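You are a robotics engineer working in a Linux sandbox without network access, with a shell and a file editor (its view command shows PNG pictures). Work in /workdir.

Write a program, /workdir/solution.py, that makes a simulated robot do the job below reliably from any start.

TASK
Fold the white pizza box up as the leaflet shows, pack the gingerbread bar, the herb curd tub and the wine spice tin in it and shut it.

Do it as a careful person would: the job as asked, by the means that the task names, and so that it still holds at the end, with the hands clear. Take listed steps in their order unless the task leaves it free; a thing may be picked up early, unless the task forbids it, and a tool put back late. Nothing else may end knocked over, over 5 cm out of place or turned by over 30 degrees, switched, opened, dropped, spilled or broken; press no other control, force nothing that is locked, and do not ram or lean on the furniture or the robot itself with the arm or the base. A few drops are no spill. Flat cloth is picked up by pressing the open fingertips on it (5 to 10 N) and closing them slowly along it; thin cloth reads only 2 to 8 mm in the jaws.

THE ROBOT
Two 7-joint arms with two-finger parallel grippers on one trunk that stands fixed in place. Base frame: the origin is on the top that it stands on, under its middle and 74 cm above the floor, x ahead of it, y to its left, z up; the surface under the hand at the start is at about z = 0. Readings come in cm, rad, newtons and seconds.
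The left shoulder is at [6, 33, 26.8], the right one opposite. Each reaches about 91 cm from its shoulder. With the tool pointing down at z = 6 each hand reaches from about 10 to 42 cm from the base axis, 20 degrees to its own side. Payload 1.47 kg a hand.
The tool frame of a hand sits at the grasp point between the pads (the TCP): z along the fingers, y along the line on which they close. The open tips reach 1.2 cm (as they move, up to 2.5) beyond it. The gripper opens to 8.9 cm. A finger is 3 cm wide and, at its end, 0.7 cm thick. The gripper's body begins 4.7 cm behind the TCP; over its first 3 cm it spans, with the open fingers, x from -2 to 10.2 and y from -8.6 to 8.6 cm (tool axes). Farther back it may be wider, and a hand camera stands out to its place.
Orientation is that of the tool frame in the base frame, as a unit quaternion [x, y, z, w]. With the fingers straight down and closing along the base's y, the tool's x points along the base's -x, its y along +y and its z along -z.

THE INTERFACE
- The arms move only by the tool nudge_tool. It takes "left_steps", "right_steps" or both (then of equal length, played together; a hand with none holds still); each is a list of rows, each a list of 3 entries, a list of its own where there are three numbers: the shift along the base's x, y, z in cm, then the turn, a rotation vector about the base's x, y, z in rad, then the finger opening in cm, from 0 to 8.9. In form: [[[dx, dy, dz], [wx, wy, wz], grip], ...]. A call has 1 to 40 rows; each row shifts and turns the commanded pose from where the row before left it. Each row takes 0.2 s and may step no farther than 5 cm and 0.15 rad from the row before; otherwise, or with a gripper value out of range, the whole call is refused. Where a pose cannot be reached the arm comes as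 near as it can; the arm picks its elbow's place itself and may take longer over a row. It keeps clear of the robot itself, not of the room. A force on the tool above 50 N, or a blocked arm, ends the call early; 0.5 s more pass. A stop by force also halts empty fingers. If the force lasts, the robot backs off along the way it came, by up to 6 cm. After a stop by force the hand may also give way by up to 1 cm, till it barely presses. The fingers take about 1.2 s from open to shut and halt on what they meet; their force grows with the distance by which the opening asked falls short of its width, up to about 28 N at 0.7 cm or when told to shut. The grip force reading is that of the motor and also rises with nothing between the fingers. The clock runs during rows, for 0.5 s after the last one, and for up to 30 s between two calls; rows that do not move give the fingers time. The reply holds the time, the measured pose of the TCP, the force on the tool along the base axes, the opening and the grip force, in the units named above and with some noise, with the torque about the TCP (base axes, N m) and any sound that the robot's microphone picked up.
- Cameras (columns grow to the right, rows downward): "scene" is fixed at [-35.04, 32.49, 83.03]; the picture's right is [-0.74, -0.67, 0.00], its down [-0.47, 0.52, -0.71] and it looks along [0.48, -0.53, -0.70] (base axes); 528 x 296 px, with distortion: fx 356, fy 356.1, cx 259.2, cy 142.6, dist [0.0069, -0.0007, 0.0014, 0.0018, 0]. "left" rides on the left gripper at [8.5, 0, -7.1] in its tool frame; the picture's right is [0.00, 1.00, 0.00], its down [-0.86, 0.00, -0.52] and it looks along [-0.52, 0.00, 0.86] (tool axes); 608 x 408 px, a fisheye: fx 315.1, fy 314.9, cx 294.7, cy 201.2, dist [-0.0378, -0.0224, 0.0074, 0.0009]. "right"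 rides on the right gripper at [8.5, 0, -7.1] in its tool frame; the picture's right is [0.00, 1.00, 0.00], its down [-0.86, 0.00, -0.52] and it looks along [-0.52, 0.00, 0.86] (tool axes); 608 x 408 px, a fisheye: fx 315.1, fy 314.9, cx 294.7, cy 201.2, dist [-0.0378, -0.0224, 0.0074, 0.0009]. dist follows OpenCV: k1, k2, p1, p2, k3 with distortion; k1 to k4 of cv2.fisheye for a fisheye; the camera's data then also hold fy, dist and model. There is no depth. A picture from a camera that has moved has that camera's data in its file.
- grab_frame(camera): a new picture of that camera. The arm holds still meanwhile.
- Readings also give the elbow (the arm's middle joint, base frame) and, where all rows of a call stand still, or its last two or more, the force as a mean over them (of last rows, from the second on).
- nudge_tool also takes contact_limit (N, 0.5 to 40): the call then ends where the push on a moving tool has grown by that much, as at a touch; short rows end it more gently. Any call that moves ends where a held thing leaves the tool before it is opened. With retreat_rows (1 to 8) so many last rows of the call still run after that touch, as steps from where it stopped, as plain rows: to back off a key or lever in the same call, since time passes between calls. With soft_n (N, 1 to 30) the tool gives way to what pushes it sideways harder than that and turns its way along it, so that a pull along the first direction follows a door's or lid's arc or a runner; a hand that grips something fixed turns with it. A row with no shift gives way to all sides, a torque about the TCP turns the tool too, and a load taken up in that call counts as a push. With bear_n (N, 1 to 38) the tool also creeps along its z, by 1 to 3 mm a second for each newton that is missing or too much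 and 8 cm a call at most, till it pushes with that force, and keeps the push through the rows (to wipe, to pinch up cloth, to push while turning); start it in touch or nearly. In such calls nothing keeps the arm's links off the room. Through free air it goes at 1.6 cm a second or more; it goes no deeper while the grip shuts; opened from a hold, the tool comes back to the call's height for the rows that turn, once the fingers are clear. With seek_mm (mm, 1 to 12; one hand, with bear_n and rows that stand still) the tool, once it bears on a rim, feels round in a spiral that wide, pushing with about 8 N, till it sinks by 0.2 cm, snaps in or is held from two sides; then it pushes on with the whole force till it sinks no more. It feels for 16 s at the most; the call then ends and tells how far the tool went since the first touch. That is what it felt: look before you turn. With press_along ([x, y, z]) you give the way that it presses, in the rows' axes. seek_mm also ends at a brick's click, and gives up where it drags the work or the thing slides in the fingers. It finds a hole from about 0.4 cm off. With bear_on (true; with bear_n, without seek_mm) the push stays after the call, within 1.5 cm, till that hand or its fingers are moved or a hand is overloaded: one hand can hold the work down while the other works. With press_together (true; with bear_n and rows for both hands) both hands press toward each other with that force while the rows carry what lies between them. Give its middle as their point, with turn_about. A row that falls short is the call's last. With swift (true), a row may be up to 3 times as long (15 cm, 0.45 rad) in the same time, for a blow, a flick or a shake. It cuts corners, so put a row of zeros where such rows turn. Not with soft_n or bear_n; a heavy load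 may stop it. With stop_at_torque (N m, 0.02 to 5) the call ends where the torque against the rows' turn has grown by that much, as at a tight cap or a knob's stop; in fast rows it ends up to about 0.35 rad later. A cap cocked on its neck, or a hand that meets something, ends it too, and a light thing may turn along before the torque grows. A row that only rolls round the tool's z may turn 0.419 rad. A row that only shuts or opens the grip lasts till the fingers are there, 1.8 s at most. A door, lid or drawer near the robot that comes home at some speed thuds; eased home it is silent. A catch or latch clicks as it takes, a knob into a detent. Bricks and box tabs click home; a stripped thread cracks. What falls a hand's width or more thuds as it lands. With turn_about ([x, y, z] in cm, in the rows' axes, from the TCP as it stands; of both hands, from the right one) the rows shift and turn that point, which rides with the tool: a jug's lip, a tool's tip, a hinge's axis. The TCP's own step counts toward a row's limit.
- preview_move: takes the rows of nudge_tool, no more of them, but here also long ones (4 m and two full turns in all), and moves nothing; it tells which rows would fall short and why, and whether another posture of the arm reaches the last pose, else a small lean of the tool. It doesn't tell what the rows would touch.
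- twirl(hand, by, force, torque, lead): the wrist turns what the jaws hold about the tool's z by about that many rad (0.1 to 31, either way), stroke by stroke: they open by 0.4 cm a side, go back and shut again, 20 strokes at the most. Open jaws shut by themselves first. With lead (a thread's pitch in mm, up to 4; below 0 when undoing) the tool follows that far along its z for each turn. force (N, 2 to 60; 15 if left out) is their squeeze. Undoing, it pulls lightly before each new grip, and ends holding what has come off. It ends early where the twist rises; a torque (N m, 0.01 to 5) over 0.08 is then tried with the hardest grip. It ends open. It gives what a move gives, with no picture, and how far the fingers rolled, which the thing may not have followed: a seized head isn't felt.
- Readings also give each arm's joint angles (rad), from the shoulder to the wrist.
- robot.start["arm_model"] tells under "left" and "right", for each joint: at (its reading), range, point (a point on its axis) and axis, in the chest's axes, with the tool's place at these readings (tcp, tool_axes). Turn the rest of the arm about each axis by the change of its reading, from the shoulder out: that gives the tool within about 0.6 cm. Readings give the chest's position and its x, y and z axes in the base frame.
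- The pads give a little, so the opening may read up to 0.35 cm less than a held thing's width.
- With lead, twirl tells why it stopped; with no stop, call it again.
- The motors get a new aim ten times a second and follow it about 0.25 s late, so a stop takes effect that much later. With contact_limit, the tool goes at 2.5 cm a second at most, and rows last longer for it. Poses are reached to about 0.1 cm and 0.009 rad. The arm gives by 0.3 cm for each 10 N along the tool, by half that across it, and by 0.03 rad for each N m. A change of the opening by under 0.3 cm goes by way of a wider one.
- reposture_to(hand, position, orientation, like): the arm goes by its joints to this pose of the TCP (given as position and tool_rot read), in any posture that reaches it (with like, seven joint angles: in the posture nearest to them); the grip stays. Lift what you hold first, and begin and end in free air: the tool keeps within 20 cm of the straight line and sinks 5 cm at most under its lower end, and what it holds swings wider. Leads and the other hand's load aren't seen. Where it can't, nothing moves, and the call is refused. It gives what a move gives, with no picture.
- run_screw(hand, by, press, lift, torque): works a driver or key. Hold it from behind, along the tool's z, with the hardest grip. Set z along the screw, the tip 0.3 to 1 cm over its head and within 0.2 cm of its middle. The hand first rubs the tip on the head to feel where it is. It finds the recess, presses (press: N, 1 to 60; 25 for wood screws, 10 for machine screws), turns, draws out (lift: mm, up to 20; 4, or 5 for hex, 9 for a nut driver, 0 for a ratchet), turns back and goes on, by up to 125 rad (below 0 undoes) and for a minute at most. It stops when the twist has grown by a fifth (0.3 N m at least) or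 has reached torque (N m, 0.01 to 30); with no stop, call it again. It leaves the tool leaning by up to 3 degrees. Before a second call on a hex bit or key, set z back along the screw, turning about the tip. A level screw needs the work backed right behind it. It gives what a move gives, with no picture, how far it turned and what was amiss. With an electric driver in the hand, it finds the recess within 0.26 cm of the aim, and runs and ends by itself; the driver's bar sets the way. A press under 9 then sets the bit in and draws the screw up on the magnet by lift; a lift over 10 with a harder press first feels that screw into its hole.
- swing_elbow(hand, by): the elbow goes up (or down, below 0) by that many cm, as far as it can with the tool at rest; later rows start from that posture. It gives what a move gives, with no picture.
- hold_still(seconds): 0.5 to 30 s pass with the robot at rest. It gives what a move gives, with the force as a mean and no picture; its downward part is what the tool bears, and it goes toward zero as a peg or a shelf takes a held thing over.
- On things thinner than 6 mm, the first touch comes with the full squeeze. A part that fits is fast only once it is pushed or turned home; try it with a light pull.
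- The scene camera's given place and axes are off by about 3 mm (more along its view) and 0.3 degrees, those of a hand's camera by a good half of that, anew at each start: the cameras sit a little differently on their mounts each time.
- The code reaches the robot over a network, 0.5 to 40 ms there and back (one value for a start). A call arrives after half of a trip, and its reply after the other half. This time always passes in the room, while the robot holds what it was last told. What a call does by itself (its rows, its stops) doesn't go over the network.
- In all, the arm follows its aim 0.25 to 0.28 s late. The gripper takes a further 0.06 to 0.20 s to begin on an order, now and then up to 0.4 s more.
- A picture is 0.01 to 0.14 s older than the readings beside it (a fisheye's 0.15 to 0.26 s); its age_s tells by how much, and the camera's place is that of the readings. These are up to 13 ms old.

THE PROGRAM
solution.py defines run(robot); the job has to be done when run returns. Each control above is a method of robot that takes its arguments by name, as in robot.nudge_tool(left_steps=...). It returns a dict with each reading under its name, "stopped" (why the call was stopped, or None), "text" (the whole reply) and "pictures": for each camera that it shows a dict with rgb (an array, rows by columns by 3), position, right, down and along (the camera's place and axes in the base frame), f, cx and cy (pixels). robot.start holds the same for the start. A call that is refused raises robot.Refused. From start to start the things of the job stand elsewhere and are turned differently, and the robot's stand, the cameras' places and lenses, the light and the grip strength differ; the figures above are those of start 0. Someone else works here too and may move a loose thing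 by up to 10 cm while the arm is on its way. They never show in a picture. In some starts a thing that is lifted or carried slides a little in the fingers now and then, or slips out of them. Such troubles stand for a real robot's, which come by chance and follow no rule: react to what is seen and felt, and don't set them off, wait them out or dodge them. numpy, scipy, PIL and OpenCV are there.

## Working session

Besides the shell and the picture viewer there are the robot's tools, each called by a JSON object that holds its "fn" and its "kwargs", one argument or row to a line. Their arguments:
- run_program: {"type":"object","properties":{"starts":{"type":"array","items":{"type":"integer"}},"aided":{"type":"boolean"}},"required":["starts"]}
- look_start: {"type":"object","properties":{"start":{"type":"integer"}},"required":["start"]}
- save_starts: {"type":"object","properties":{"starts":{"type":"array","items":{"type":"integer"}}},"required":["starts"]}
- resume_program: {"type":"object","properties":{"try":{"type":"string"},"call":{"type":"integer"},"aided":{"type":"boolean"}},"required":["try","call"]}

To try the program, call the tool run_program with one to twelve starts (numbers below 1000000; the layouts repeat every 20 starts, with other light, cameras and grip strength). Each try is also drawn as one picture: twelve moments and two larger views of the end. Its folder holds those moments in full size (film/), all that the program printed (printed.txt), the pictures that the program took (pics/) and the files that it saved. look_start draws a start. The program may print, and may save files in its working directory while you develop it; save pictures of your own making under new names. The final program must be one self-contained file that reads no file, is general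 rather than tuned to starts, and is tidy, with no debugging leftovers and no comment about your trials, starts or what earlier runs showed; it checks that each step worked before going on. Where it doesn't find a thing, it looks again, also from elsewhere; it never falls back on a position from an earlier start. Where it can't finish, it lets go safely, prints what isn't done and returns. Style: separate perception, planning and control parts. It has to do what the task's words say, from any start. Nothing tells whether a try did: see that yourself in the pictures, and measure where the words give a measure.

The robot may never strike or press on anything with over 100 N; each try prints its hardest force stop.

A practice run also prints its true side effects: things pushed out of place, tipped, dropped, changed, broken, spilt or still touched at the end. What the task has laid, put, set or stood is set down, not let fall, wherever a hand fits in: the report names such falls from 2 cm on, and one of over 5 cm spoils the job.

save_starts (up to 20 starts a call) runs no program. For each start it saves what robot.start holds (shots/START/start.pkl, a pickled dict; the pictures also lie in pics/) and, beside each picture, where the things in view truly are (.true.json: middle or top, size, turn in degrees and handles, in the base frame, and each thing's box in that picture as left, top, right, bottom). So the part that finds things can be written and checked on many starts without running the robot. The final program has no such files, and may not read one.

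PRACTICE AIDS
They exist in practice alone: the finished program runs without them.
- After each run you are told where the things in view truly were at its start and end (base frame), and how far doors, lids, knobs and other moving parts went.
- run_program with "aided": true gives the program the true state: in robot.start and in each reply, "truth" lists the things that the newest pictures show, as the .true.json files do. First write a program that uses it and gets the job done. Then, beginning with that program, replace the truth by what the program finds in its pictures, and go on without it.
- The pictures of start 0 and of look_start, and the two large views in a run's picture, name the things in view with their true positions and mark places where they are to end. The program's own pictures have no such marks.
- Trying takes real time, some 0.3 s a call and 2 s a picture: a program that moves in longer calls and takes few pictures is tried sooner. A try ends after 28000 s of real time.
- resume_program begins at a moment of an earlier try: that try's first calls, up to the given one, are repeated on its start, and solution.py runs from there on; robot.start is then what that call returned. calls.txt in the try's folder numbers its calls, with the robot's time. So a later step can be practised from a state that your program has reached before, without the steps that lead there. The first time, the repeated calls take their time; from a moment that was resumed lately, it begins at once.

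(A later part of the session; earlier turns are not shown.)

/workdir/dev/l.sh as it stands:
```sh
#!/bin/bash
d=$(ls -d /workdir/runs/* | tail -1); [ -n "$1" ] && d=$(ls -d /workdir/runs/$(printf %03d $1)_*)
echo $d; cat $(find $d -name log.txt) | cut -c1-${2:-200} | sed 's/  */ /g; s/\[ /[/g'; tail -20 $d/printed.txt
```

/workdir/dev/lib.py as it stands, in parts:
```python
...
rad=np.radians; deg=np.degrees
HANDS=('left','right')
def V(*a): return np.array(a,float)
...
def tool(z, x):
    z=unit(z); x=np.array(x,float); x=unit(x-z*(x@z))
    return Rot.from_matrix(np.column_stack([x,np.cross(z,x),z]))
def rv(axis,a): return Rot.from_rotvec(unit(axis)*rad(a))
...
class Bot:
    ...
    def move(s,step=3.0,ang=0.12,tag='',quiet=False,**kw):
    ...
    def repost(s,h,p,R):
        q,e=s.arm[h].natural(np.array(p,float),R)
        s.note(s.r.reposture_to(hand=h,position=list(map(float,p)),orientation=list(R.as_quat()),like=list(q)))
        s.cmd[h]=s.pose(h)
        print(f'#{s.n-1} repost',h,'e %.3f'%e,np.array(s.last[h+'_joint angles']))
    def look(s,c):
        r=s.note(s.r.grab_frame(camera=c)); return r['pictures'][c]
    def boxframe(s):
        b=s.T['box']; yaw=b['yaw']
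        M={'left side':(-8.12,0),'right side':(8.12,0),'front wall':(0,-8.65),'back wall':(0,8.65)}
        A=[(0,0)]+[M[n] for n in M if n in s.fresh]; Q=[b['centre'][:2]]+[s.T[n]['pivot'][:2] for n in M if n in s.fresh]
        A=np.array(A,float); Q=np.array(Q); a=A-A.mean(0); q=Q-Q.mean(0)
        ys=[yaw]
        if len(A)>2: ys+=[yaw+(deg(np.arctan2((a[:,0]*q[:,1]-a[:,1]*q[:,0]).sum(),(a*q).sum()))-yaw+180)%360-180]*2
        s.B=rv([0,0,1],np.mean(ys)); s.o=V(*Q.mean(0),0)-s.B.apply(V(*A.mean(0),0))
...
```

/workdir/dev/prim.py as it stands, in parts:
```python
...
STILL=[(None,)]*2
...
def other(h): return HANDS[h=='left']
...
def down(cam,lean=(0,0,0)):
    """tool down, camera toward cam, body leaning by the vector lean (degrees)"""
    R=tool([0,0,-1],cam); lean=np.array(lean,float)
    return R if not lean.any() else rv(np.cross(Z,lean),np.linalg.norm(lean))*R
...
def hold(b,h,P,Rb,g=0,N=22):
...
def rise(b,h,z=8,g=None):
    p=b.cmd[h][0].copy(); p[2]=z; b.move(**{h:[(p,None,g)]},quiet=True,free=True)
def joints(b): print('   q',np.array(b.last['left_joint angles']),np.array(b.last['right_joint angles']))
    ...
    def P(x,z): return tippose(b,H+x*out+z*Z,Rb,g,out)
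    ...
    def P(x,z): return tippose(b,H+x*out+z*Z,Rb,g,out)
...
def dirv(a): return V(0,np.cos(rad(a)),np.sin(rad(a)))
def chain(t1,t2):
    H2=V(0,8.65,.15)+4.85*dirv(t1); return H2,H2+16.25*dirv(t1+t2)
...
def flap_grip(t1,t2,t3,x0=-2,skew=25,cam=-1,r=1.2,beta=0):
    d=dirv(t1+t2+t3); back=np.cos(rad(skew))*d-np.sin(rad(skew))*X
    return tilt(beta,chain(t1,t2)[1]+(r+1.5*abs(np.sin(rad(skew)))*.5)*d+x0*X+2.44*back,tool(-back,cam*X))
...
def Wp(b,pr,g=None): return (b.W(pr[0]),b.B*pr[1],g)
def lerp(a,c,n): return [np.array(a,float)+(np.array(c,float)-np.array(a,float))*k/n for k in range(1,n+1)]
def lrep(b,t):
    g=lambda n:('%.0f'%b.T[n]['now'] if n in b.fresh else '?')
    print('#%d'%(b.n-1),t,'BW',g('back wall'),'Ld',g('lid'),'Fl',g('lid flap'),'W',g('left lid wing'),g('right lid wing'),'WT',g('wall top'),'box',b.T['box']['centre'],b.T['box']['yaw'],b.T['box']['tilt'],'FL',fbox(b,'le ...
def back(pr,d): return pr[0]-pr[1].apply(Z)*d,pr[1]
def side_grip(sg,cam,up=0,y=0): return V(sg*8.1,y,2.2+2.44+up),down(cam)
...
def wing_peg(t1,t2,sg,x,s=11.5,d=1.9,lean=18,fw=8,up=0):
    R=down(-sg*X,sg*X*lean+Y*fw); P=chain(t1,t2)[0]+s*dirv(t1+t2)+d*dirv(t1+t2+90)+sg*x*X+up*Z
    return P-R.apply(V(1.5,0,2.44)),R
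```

```bash
cd /workdir; dev/l.sh; ls runs/045_start1/pics | grep png | tr '\n' ' '
```

```text
/workdir/runs/045_start1
#4 repost right e 0.000 [0.22 -0.91 0. 2.77 0.01 1.29 0.21]
#5 repost left e 0.000 [0.84 -0.15 -0.02 2.49 -0. 0.8 -0.77]
#8 pinch BW 31 Ld ? Fl 53 W 58 ? WT 83 box [23.9, 5.5, 0.2] 179.0 0 FL [-0.1 0.1 1.1] FR [-0.3 0.4 0.2] w 0.25 3.0
#15 turned BW 31 Ld 34 Fl 53 W 58 56 WT 83 box [18.9, 0.0, 0.2] -90.0 0 FL [-0.2 0.7 0.1] FR [0.3 0.6 0.8] w 3.03 3.0
 q [0.63 -0.91 -0.12 2.82 -0.09 1.23 0.59] [0.22 -0.91 0. 2.77 0.01 1.29 0.21]
#16 repost right e 0.000 [-0.47 -0.42 -0.03 2.72 -0.01 0.85 -1.38]
gingerbread bar w 4.49 [0.12, 0.01, -0.53]
 set [0. -0.8 -0.3]
 q [0.63 -0.91 -0.11 2.82 -0.09 1.23 0.59] [0.17 0.15 0.88 2.59 -0.27 0.47 -0.29]
#26 repost left e 0.000 [0.86 -1.01 0. 3.04 -0. 1.11 -0.71]
herb curd tub w 5.48 [-0.09, 0.1, -0.26]
 set [0.6 0.3 0.9]
 q [3.06 -0.42 -1.85 2.54 -0.74 0.61 0.26] [0.17 -0.96 0.21 2.84 0.18 1.26 -1.33]
#35 repost left e 0.000 [0.45 -0.45 -0. 2.75 0. 0.84 -1.13]
wine spice tin w 5.28 [0.08, -0.07, -0.23]
 set [0. -0.2 -0.2]
 q [0.72 -0.08 0.54 2.8 0.1 0.41 -0.41] [0.17 -0.96 0.21 2.84 0.18 1.26 -1.33]
#45 packed BW 25 Ld ? Fl ? W 56 56 WT 83 box [18.9, 0.0, 0.2] -90.0 0 FL [-0.7 0.5 -1. ] FR [0.3 0.6 -0.1] w 6.04 5.32
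[('gingerbread bar', array([0.01, 4.44, 1.3 ])), ('herb curd tub', array([3.22, -2.25, 1.6 ])), ('wine spice tin', array([-3.18, -2.37, 1.4 ]))]
#47 repost left e 0.000 [0.37 -0.32 -0.03 2.45 0.38 1.07 -1.43]
#48 repost right e 0.000 [0.36 -0.32 -0.02 2.46 0.39 1.06 -1.43]
#53 beside BW 25 Ld 30 Fl 52 W 56 56 WT ? box [18.9, 0.0, 0.2] -90.0 0 FL [-0.4 0.9 -0.4] FR [0.3 -0.4 -0.1] w 0.0 0.0
 q [0.4 -0.21 -0.02 2.54 0.45 0.88 -1.49] [0.39 -0.21 -0. 2.54 0.45 0.87 -1.49]
#55 squeezed BW 25 Ld 35 Fl 52 W 89 90 WT ? box [18.9, 0.1, 0.2] -90.0 0 FL [-10.2 -1.3 0.1] FR [10.5 0.7 0.2] w 0.0 0.0
#57 (45, 45) BW 42 Ld 49 Fl 52 W 94 92 WT ? box [17.7, 0.3, 0.2] -92.0 0 FL [-12.4 1.6 2.1] FR [13.5 0.9 -0.2] w 0.0 0.0
#59 (62, 58) BW 53 Ld 67 Fl 52 W 96 93 WT ? box [17.4, 0.1, 0.2] -91.0 0 FL [-11.4 1.3 3.7] FR [10.3 1.2 3.7] w 0.0 0.0
#61 (75, 62) BW ? Ld 70 Fl 52 W 103 101 WT 83 box [17.4, 0.1, 0.2] -91.0 0 FL [-4.3 0.7 0.4] FR [4.3 1.2 0.6] w 0.0 0.0
#63 (85, 66) BW ? Ld 75 Fl 52 W 103 99 WT 83 box [17.3, 0.1, 0.2] -91.0 0 FL [-5. -0. 0.4] FR [3.6 0. 0.7] w 0.0 0.0
#65 (87, 73) BW ? Ld 83 Fl 52 W 101 99 WT 83 box [17.3, 0.1, 0.2] -91.0 0 FL [-4.9 -0.9 0.8] FR [3.7 0.9 0.8] w 0.0 0.0
 q [0.78 -0.68 0.29 3.08 0.8 0.67 -1.17] [0.77 -0.68 0.31 3.08 0.81 0.67 -1.17]
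#68 let go BW ? Ld 80 Fl 52 W 99 98 WT 83 box [17.3, 0.0, 0.2] -91.0 0 FL [0.2 0.3 0.8] FR [0.3 -0.5 0. ] w 0.0 0.0
#71 up BW ? Ld 80 Fl 52 W 99 98 WT 83 box [17.3, 0.0, 0.2] -91.0 0 FL [-0.1 0.7 -0.4] FR [-0.6 -0.2 -0.4] w 0.0 0.0
277_scene.png 278_scene.png 290_left.png 291_scene.png 292_right.png 323_left.png 324_scene.png 330_scene.png 331_left.png 332_right.png 334_left.png 336_left.png 338_left.png 340_left.png 342_left.png 344_left.png 345_scene.png 347_left.png 349_left.png 350_scene.png 
```

```bash
cd /workdir
cat >> dev/prim.py <<'E'
def wing_grip(t1,t2,sg,phi,cone=48,cam=-1,r=2.4,s=8.7,up=0):
    a=dirv(t1+t2); n=dirv(t1+t2+90); u=np.cos(rad(phi))*sg*X+np.sin(rad(phi))*n
    bk=np.cos(rad(cone))*a+np.sin(rad(cone))*u
    return chain(t1,t2)[0]+sg*7.75*X+s*a+r*u+(2.44+up)*bk,tool(-bk,cam*u)
def goto(b,h,p,R,z=30):
    rise(b,h,max(z,b.cmd[h][0][2])); b.repost(h,V(p[0],p[1],max(z,p[2])),R); b.move(**{h:[(p,R)]},quiet=True)
def pack(b,h,name,P,cam,g,zt):
    t=b.T[name]; c=V(*t['centre'][:2],0); R=b.B*down(cam); Rg=R
    if 'bar' in name:
        d=V(np.cos(rad(t['yaw'])),np.sin(rad(t['yaw'])),0); Rg=down(d*np.sign(d@V(1,.3,0)))
    goto(b,h,c+Z*14,Rg,24)
    b.move(**{h:[(None,None,g+2.5)]},quiet=True)
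    b.move(**{h:[(c+Z*(zt+2.35),None,g+2.5)]},quiet=True); b.move(**{h:[(None,None,0)]},quiet=True)
    e=b.W(*P,0); m=b.W(P[0],0,0)
    b.move(**{h:[(c+Z*11,),(V(m[0],m[1]+np.sign(c[1])*16,11),R),(m+Z*11,R),(e+Z*10,R),(e+Z*(zt+2.35+.9),R)]},quiet=True); b.move(**{h:[(e+Z*(zt+2.35+.3),R)]+STILL},step=.2,quiet=True)
    b.move(**{h:[(None,None,g+.8)]},quiet=True); b.move(**{h:[(e+Z*10,),(m+Z*12,),(V(22,np.sign(c[1])*20,24),)]},quiet=True,free=True)
E
cat dev/lib.py dev/prim.py - > solution.py <<'E'
def run(robot):
    b=Bot(robot); b.look('scene'); b.boxframe(); b.grip['left']=0; b.look('right'); b.look('left'); b.look('scene')
    b.move(left=[(b.cmd['left'][0]-V(0,0,.4),)],quiet=True)
    t=(38,11,0)
    b.move(right=[Wp(b,back(flap_grip(*t),8),5),Wp(b,flap_grip(*t),5)],quiet=True); b.move(right=[(None,None,0)],quiet=True)
    for u in ((56,48,-10),(38,20,30),(34,14,112),(38,19,60)):
        b.move(right=[Wp(b,flap_grip(*q)) for q in lerp(t,u,6)]+STILL,quiet=True); lrep(b,u); t=u
    b.move(right=[(None,None,3)],quiet=True)
    b.move(right=[Wp(b,back(flap_grip(*t),6))],quiet=True,free=True); lrep(b,'rest')
    rise(b,'left',14); b.move(right=[(V(30,-26,32),)],quiet=True); b.repost('right',V(26,-28,28),down(X))
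    b.repost('left',*Wp(b,side_grip(-1,Y,9))[:2]); b.move(left=[(None,None,3.5)],quiet=True)
    b.move(left=[Wp(b,side_grip(-1,Y))],quiet=True); b.move(left=[(None,None,0)],quiet=True)
    W=[]
    for q in lerp((*b.o[:2],180),(20,0,270),10):
        b.o=V(q[0],q[1],0); b.B=rv(Z,q[2]); W.append(Wp(b,side_grip(-1,Y)))
    b.move(left=W,quiet=True); b.move(left=[(None,None,3)],quiet=True); b.move(left=[Wp(b,side_grip(-1,Y,11))],quiet=True,free=True)
    b.move(left=[(V(22,20,24),)],quiet=True); b.look('scene'); b.boxframe(); lrep(b,'turned')
    t1,t2=b.T['back wall']['now'],b.T['lid']['now']
    for h,sg in (('left',-1),('right',1)):
        o=other(h); goto(b,o,b.W(-sg*3,-3.5,12),b.B*down(-sg*X),24); hold(b,o,(-sg*3,-3.5),down(-sg*X),0,15)
        p,R,_=Wp(b,wing_grip(t1,t2,sg,35,up=6)); b.move(**{h:[(V(p[0],p[1],26),)]},quiet=True); b.repost(h,V(p[0],p[1],26),R)
        b.move(**{h:[(p,R,6.5),(p,R,6.5),Wp(b,wing_grip(t1,t2,sg,35),6.5)]},quiet=True); b.move(**{h:[(None,None,0)]},quiet=True); b.look(h); lrep(b,'pinch'); joints(b)
        b.move(**{h:[Wp(b,wing_grip(t1,t2,sg,f)) for f in (45,60,75,90,100,112,125)]+STILL},quiet=True)
        b.look(h); lrep(b,'top'); joints(b)
        b.move(**{h:[Wp(b,wing_grip(t1,t2,sg,f)) for f in (110,95,80,68)]},quiet=True); b.move(**{h:[(None,None,2.5)]},quiet=True)
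        b.move(**{h:[Wp(b,wing_grip(t1,t2,sg,68,up=8)),(V(24,-sg*22,26),)]},quiet=True,free=True); rise(b,o,14); b.move(**{o:[(V(22,sg*20,24),None)]},quiet=True); b.look('scene'); lrep(b,'rest')
    b.boxframe()
    pack(b,'right','gingerbread bar',(0,4.3),-X,4.5,.5); lrep(b,'bar')
    pack(b,'left','herb curd tub',(3.3,-2.3),X,5.5,.8); lrep(b,'tub')
    pack(b,'left','wine spice tin',(-3.3,-2.3),X,5.3,.7)
    b.look('scene'); b.boxframe(); lrep(b,'packed')
    t=(b.T['back wall']['now'],b.T['lid']['now']); SG={'left':-1,'right':1}
    for h in HANDS: goto(b,h,*Wp(b,wing_peg(*t,SG[h],14,up=9))[:2],24)
    b.move(**{h:[(None,None,0)] for h in HANDS},quiet=True)
    b.move(**{h:[Wp(b,wing_peg(*t,SG[h],11.5,d=2.1))] for h in HANDS},quiet=True); b.look('scene'); lrep(b,'beside')
E
```

```text
(no output)
```

{"fn": "resume_program", "kwargs": {
  "try": "042_start1",
  "call": 186,
  "aided": true
}}

```text
start 1: the program ran to its end; ended at 516 s after 105 calls; force stops 0; side effects: none; picture: runs/046_start1/film.png
truly, at the start (base frame, cm): white pizza box middle [16.6, -8.4, 0.2], turned -174.0 degrees; gingerbread bar middle [33.4, -47.8, 1.0], turned 51.0 degrees; white pizza box inside top [16.7, -8.6, 0.3], turned -174.0 degrees; herb curd tub middle [19.0, 18.1, 1.3], turned 158.0 degrees; wine spice tin middle [33.4, 19.9, 1.1], turned -19.0 degrees; leaflet middle [49.8, -11.4, 13.3], turned -93.0 degrees; white pizza box left front ear middle [26.0, 3.9, 0.2], turned to -0.0 degrees (shut 90.0, open 0.0); white pizza box left lid wing middle [28.4, -29.2, 0.2], turned to 0.0 degrees (shut 90.0, open 0.0); white pizza box left back ear middle [28.3, -18.2, 0.2], turned to 0.0 degrees (shut 90.0, open 0.0); white pizza box left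 side middle [27.1, -7.3, 0.2], turned to 0.0 degrees (shut 90.0, open 0.0); white pizza box lid middle [18.9, -29.9, 0.2], turned to 0.0 degrees (shut 90.0, open 0.0); white pizza box back wall middle [17.8, -19.4, 0.2], turned to -0.0 degrees (shut 90.0, open 0.0); white pizza box lid flap middle [19.9, -39.9, 0.2], turned to 0.0 degrees (shut 90.0, open 0.0); white pizza box front wall middle [15.5, 2.6, 0.2], turned to -0.0 degrees (shut 90.0, open 0.0); white pizza box wall top middle [15.2, 5.4, 0.2], turned to -0.0 degrees (shut 90.0, open 0.0); white pizza box inner wall middle [14.9, 8.0, 0.2], turned to 0.0 degrees (shut 90.0, open 0.0)
truly, at the end (base frame, cm): white pizza box middle [20.3, 0.1, 0.2], turned -90.0 degrees; gingerbread bar middle [24.8, 0.2, 1.3], turned 91.0 degrees; white pizza box inside top [20.4, 0.1, 0.3], turned -90.0 degrees; herb curd tub middle [18.0, -3.2, 1.6], turned 158.0 degrees; wine spice tin middle [18.0, 3.5, 1.4], turned -18.0 degrees; white pizza box left lid wing middle [37.0, 8.7, 10.5], turned to 64.3 degrees (shut 90.0, open 0.0); white pizza box right lid wing middle [37.1, -8.4, 10.5], turned to 63.8 degrees (shut 90.0, open 0.0); leaflet middle [49.8, -11.4, 13.3], turned -93.0 degrees; white pizza box lid flap middle [42.9, 0.2, 17.2], turned to 56.7 degrees (shut 90.0, open 0.0); white pizza box lid middle [38.1, 0.2, 9.1], turned to 14.7 degrees (shut 90.0, open 0.0); white pizza box right back ear middle [28.9, -5.4, 2.6], turned to 84.7 degrees (shut 90.0, open 0.0); white pizza box left back ear middle [28.8, 5.6, 2.6], turned to 85.3 degrees (shut 90.0, open 0.0); white pizza box back wall middle [30.9, 0.1, 1.5], turned to 35.0 degrees (shut 90.0, open 0.0); white pizza box right side middle [20.3,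 -8.1, 2.6], turned to 89.4 degrees (shut 90.0, open 0.0); white pizza box left side middle [20.2, 8.3, 2.6], turned to 89.8 degrees (shut 90.0, open 0.0); white pizza box right front ear middle [12.0, -5.2, 2.6], turned to 89.6 degrees (shut 90.0, open 0.0)
truly, parts that move: white pizza box left front ear turns from 90 (shut) to 0 (open) degrees: -0 at the start, -0 to 89.6 on the way, 89.6 at the end; white pizza box left lid wing turns from 90 (shut) to 0 (open) degrees: 0 at the start, 0 to 125.7 on the way, 64.3 at the end; white pizza box left back ear turns from 90 (shut) to 0 (open) degrees: 0 at the start, 0 to 86.9 on the way, 85.3 at the end; white pizza box left side turns from 90 (shut) to 0 (open) degrees: 0 at the start, 0 to 89.9 on the way, 89.8 at the end; white pizza box lid turns from 90 (shut) to 0 (open) degrees: 0 at the start, 0 to 47.2 on the way, 14.7 at the end; white pizza box back wall turns from 90 (shut) to 0 (open) degrees: -0 at the start, -0 to 57 on the way, 35 at the end; white pizza box lid flap turns from 90 (shut) to 0 (open) degrees: 0 at the start, -10 to 111.8 on the way, 56.7 at the end; white pizza box front wall turns from 90 (shut) to 0 (open) degrees: -0 at the start, -0 to 89.5 on the way, 89.4 at the end
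```

```bash
cd /workdir; dev/l.sh; ls runs/046_start1/pics | grep png | tr '\n' ' '; tail -1 runs/046_start1/calls.txt
```

```text
/workdir/runs/046_start1
#8 (56, 48, -10) BW 57 Ld 47 Fl -10 W ? ? WT 83 box [24.1, 5.4, 0.1] 179.0 0 FL [2.7 0.2 30.3] FR [0.8 0.8 3.5] w 0.02 0.3
#9 (38, 20, 30) BW 37 Ld 21 Fl 29 W ? ? WT 83 box [24.1, 5.4, 0.1] 179.0 0 FL [2.4 -1.3 32.1] FR [-1.4 -0.5 -1.1] w 0.02 0.33
#10 (34, 14, 112) BW 35 Ld 13 Fl 112 W 0 ? WT 83 box [24.1, 5.4, 0.1] 179.0 0 FL [2.1 -0.5 31.4] FR [0.3 -3.1 -2.1] w 0.02 0.33
#11 (38, 19, 60) BW 37 Ld 20 Fl 60 W ? ? WT 83 box [24.1, 5.4, 0.1] 179.0 0 FL [3.2 -1. 31. ] FR [-2.7 -0.3 0.4] w 0.02 0.33
#13 rest BW 37 Ld ? Fl 57 W 0 ? WT 83 box [24.1, 5.4, 0.1] 179.0 0 FL [2.3 -0.6 31. ] FR [0.1 0.7 0.3] w 0.02 3.01
#16 repost right e 0.000 [0.23 -0.99 0.01 2.63 0.01 1.5 0.24]
#17 repost left e 0.000 [0.82 -0.16 -0. 2.5 0.01 0.8 -0.78]
#25 turned BW 37 Ld 18 Fl 57 W 0 0 WT 83 box [20.1, 0.0, 0.2] -90.0 0 FL [-0.6 -0.3 0.1] FR [-0.3 0.3 -0.6] w 3.0 3.01
#27 repost right e 0.000 [1.16 -0.53 0.06 2.5 0.03 1.18 2.77]
hold right (3, -3.5) d 0.52 [5. 0.48 14.3 ] [1.09 -0.04 0.14 2.79 0.01 0.38 2.79]
#33 repost left e 0.000 [0.24 -0.52 -0.07 2.55 0.7 1.12 -0.89]
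#36 pinch BW 40 Ld 14 Fl 57 W 34 ? WT 83 box [20.1, 0.1, 0.2] -90.0 0 FL [0.3 -0.2 0.3] FR [3.5 0.5 12.6] w 0.3 0.0
 q [0.38 -0.21 -0.02 2.68 1.02 0.76 -1.19] [1.09 -0.04 0.14 2.79 0.01 0.38 2.79]
#38 top BW 40 Ld 14 Fl 57 W 126 ? WT 83 box [20.2, 0.1, 0.2] -90.0 0 FL [-2.4 0.4 0.3] FR [1.7 1.6 11.3] w 0.3 0.0
 q [-1.05 -0.36 1.91 2.17 -0.04 1.11 1.33] [1.09 -0.04 0.14 2.79 0.01 0.38 2.79]
#44 rest BW 40 Ld 14 Fl 57 W 64 0 WT 83 box [20.1, 0.2, 0.2] -90.0 0 FL [-0.1 0.5 -0.1] FR [0. 0.1 0.1] w 2.48 0.0
#46 repost left e 0.000 [1.17 -0.54 0.06 2.5 0.03 1.18 2.78]
hold left (-3, -3.5) d 0.68 [-2.51 -1.89 16. ] [1.08 -0.04 0.15 2.8 0. 0.38 2.81]
#54 repost right e 0.000 [0.24 -0.5 -0.07 2.54 0.7 1.13 -0.88]
#57 pinch BW 41 Ld 14 Fl 57 W ? 34 WT 83 box [20.2, 0.1, 0.2] -90.0 0 FL [-1.9 -0.7 14.7] FR [-1.4 1. 0.8] w 0.0 0.31
 q [1.08 -0.04 0.15 2.8 -0. 0.37 2.81] [0.38 -0.21 -0.02 2.68 1.03 0.75 -1.2 ]
#59 top BW 39 Ld 15 Fl 57 W ? 124 WT 83 box [20.3, 0.1, 0.2] -90.0 0 FL [-1.1 1.8 13.2] FR [1.3 0.2 -0.8] w 0.0 0.31
 q [1.08 -0.04 0.15 2.8 -0.01 0.37 2.82] [-1.01 -0.38 1.88 2.18 -0.03 1.1 1.31]
#65 rest BW ? Ld 15 Fl 57 W 64 64 WT 83 box [20.3, 0.1, 0.2] -90.0 0 FL [0.2 0.4 0.3] FR [-0.7 0.2 -0.1] w 0.0 2.47
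#67 repost right e 0.000 [-0.52 -0.56 0.02 2.52 0.01 1.19 -1.4 ]
#75 bar BW ? Ld 15 Fl 57 W 64 64 WT 83 box [20.3, 0.1, 0.2] -90.0 0 FL [0.8 0.1 0.1] FR [0.3 -0.8 1.3] w 0.0 5.31
#77 repost left e 0.000 [0.85 -1.05 0.01 2.77 0. 1.43 -0.72]
#85 tub BW 40 Ld 15 Fl 57 W 64 64 WT 83 box [20.3, 0.1, 0.2] -90.0 0 FL [-1.1 0.1 -0.2] FR [-0.1 -0.3 0.3] w 6.3 5.31
#87 repost left e 0.000 [0.45 -0.59 0. 2.54 -0. 1.19 -1.12]
#96 packed BW ? Ld 15 Fl 57 W 64 64 WT 83 box [20.3, 0.1, 0.2] -90.0 0 FL [-0.1 -0.2 -0.1] FR [-0.1 -0.1 -0.2] w 6.02 5.31
#98 repost left e 0.000 [0.3 -0.31 -0.03 2.34 0.36 1.18 -1.45]
#101 repost right e 0.000 [0.29 -0.3 -0.02 2.34 0.36 1.18 -1.45]
#105 beside BW 35 Ld 15 Fl 57 W 64 64 WT 83 box [20.3, 0.1, 0.2] -90.0 0 FL [-0.7 0.2 0.2] FR [-0.1 0.8 0.7] w 0.01 0.01
224_right.png 225_scene.png 226_right.png 227_left.png 228_scene.png 251_scene.png 263_left.png 265_left.png 271_scene.png 285_right.png 287_right.png 293_scene.png 326_scene.png 335_scene.png 291 516.5 s grab_frame
```

```bash
cd /workdir; ls; ls runs | tail -20
```

```text
dev
pics
runs
shots
solution.py
start0
tmp
027_start1
028_start1
029_start1
030_start1
031_start1
032_start1
033_start1
034_start1
035_start1
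036_start1
037_start1
038_start1
039_start1
040_start1
041_start1
042_start1
043_start1
044_start1
045_start1
046_start1
```

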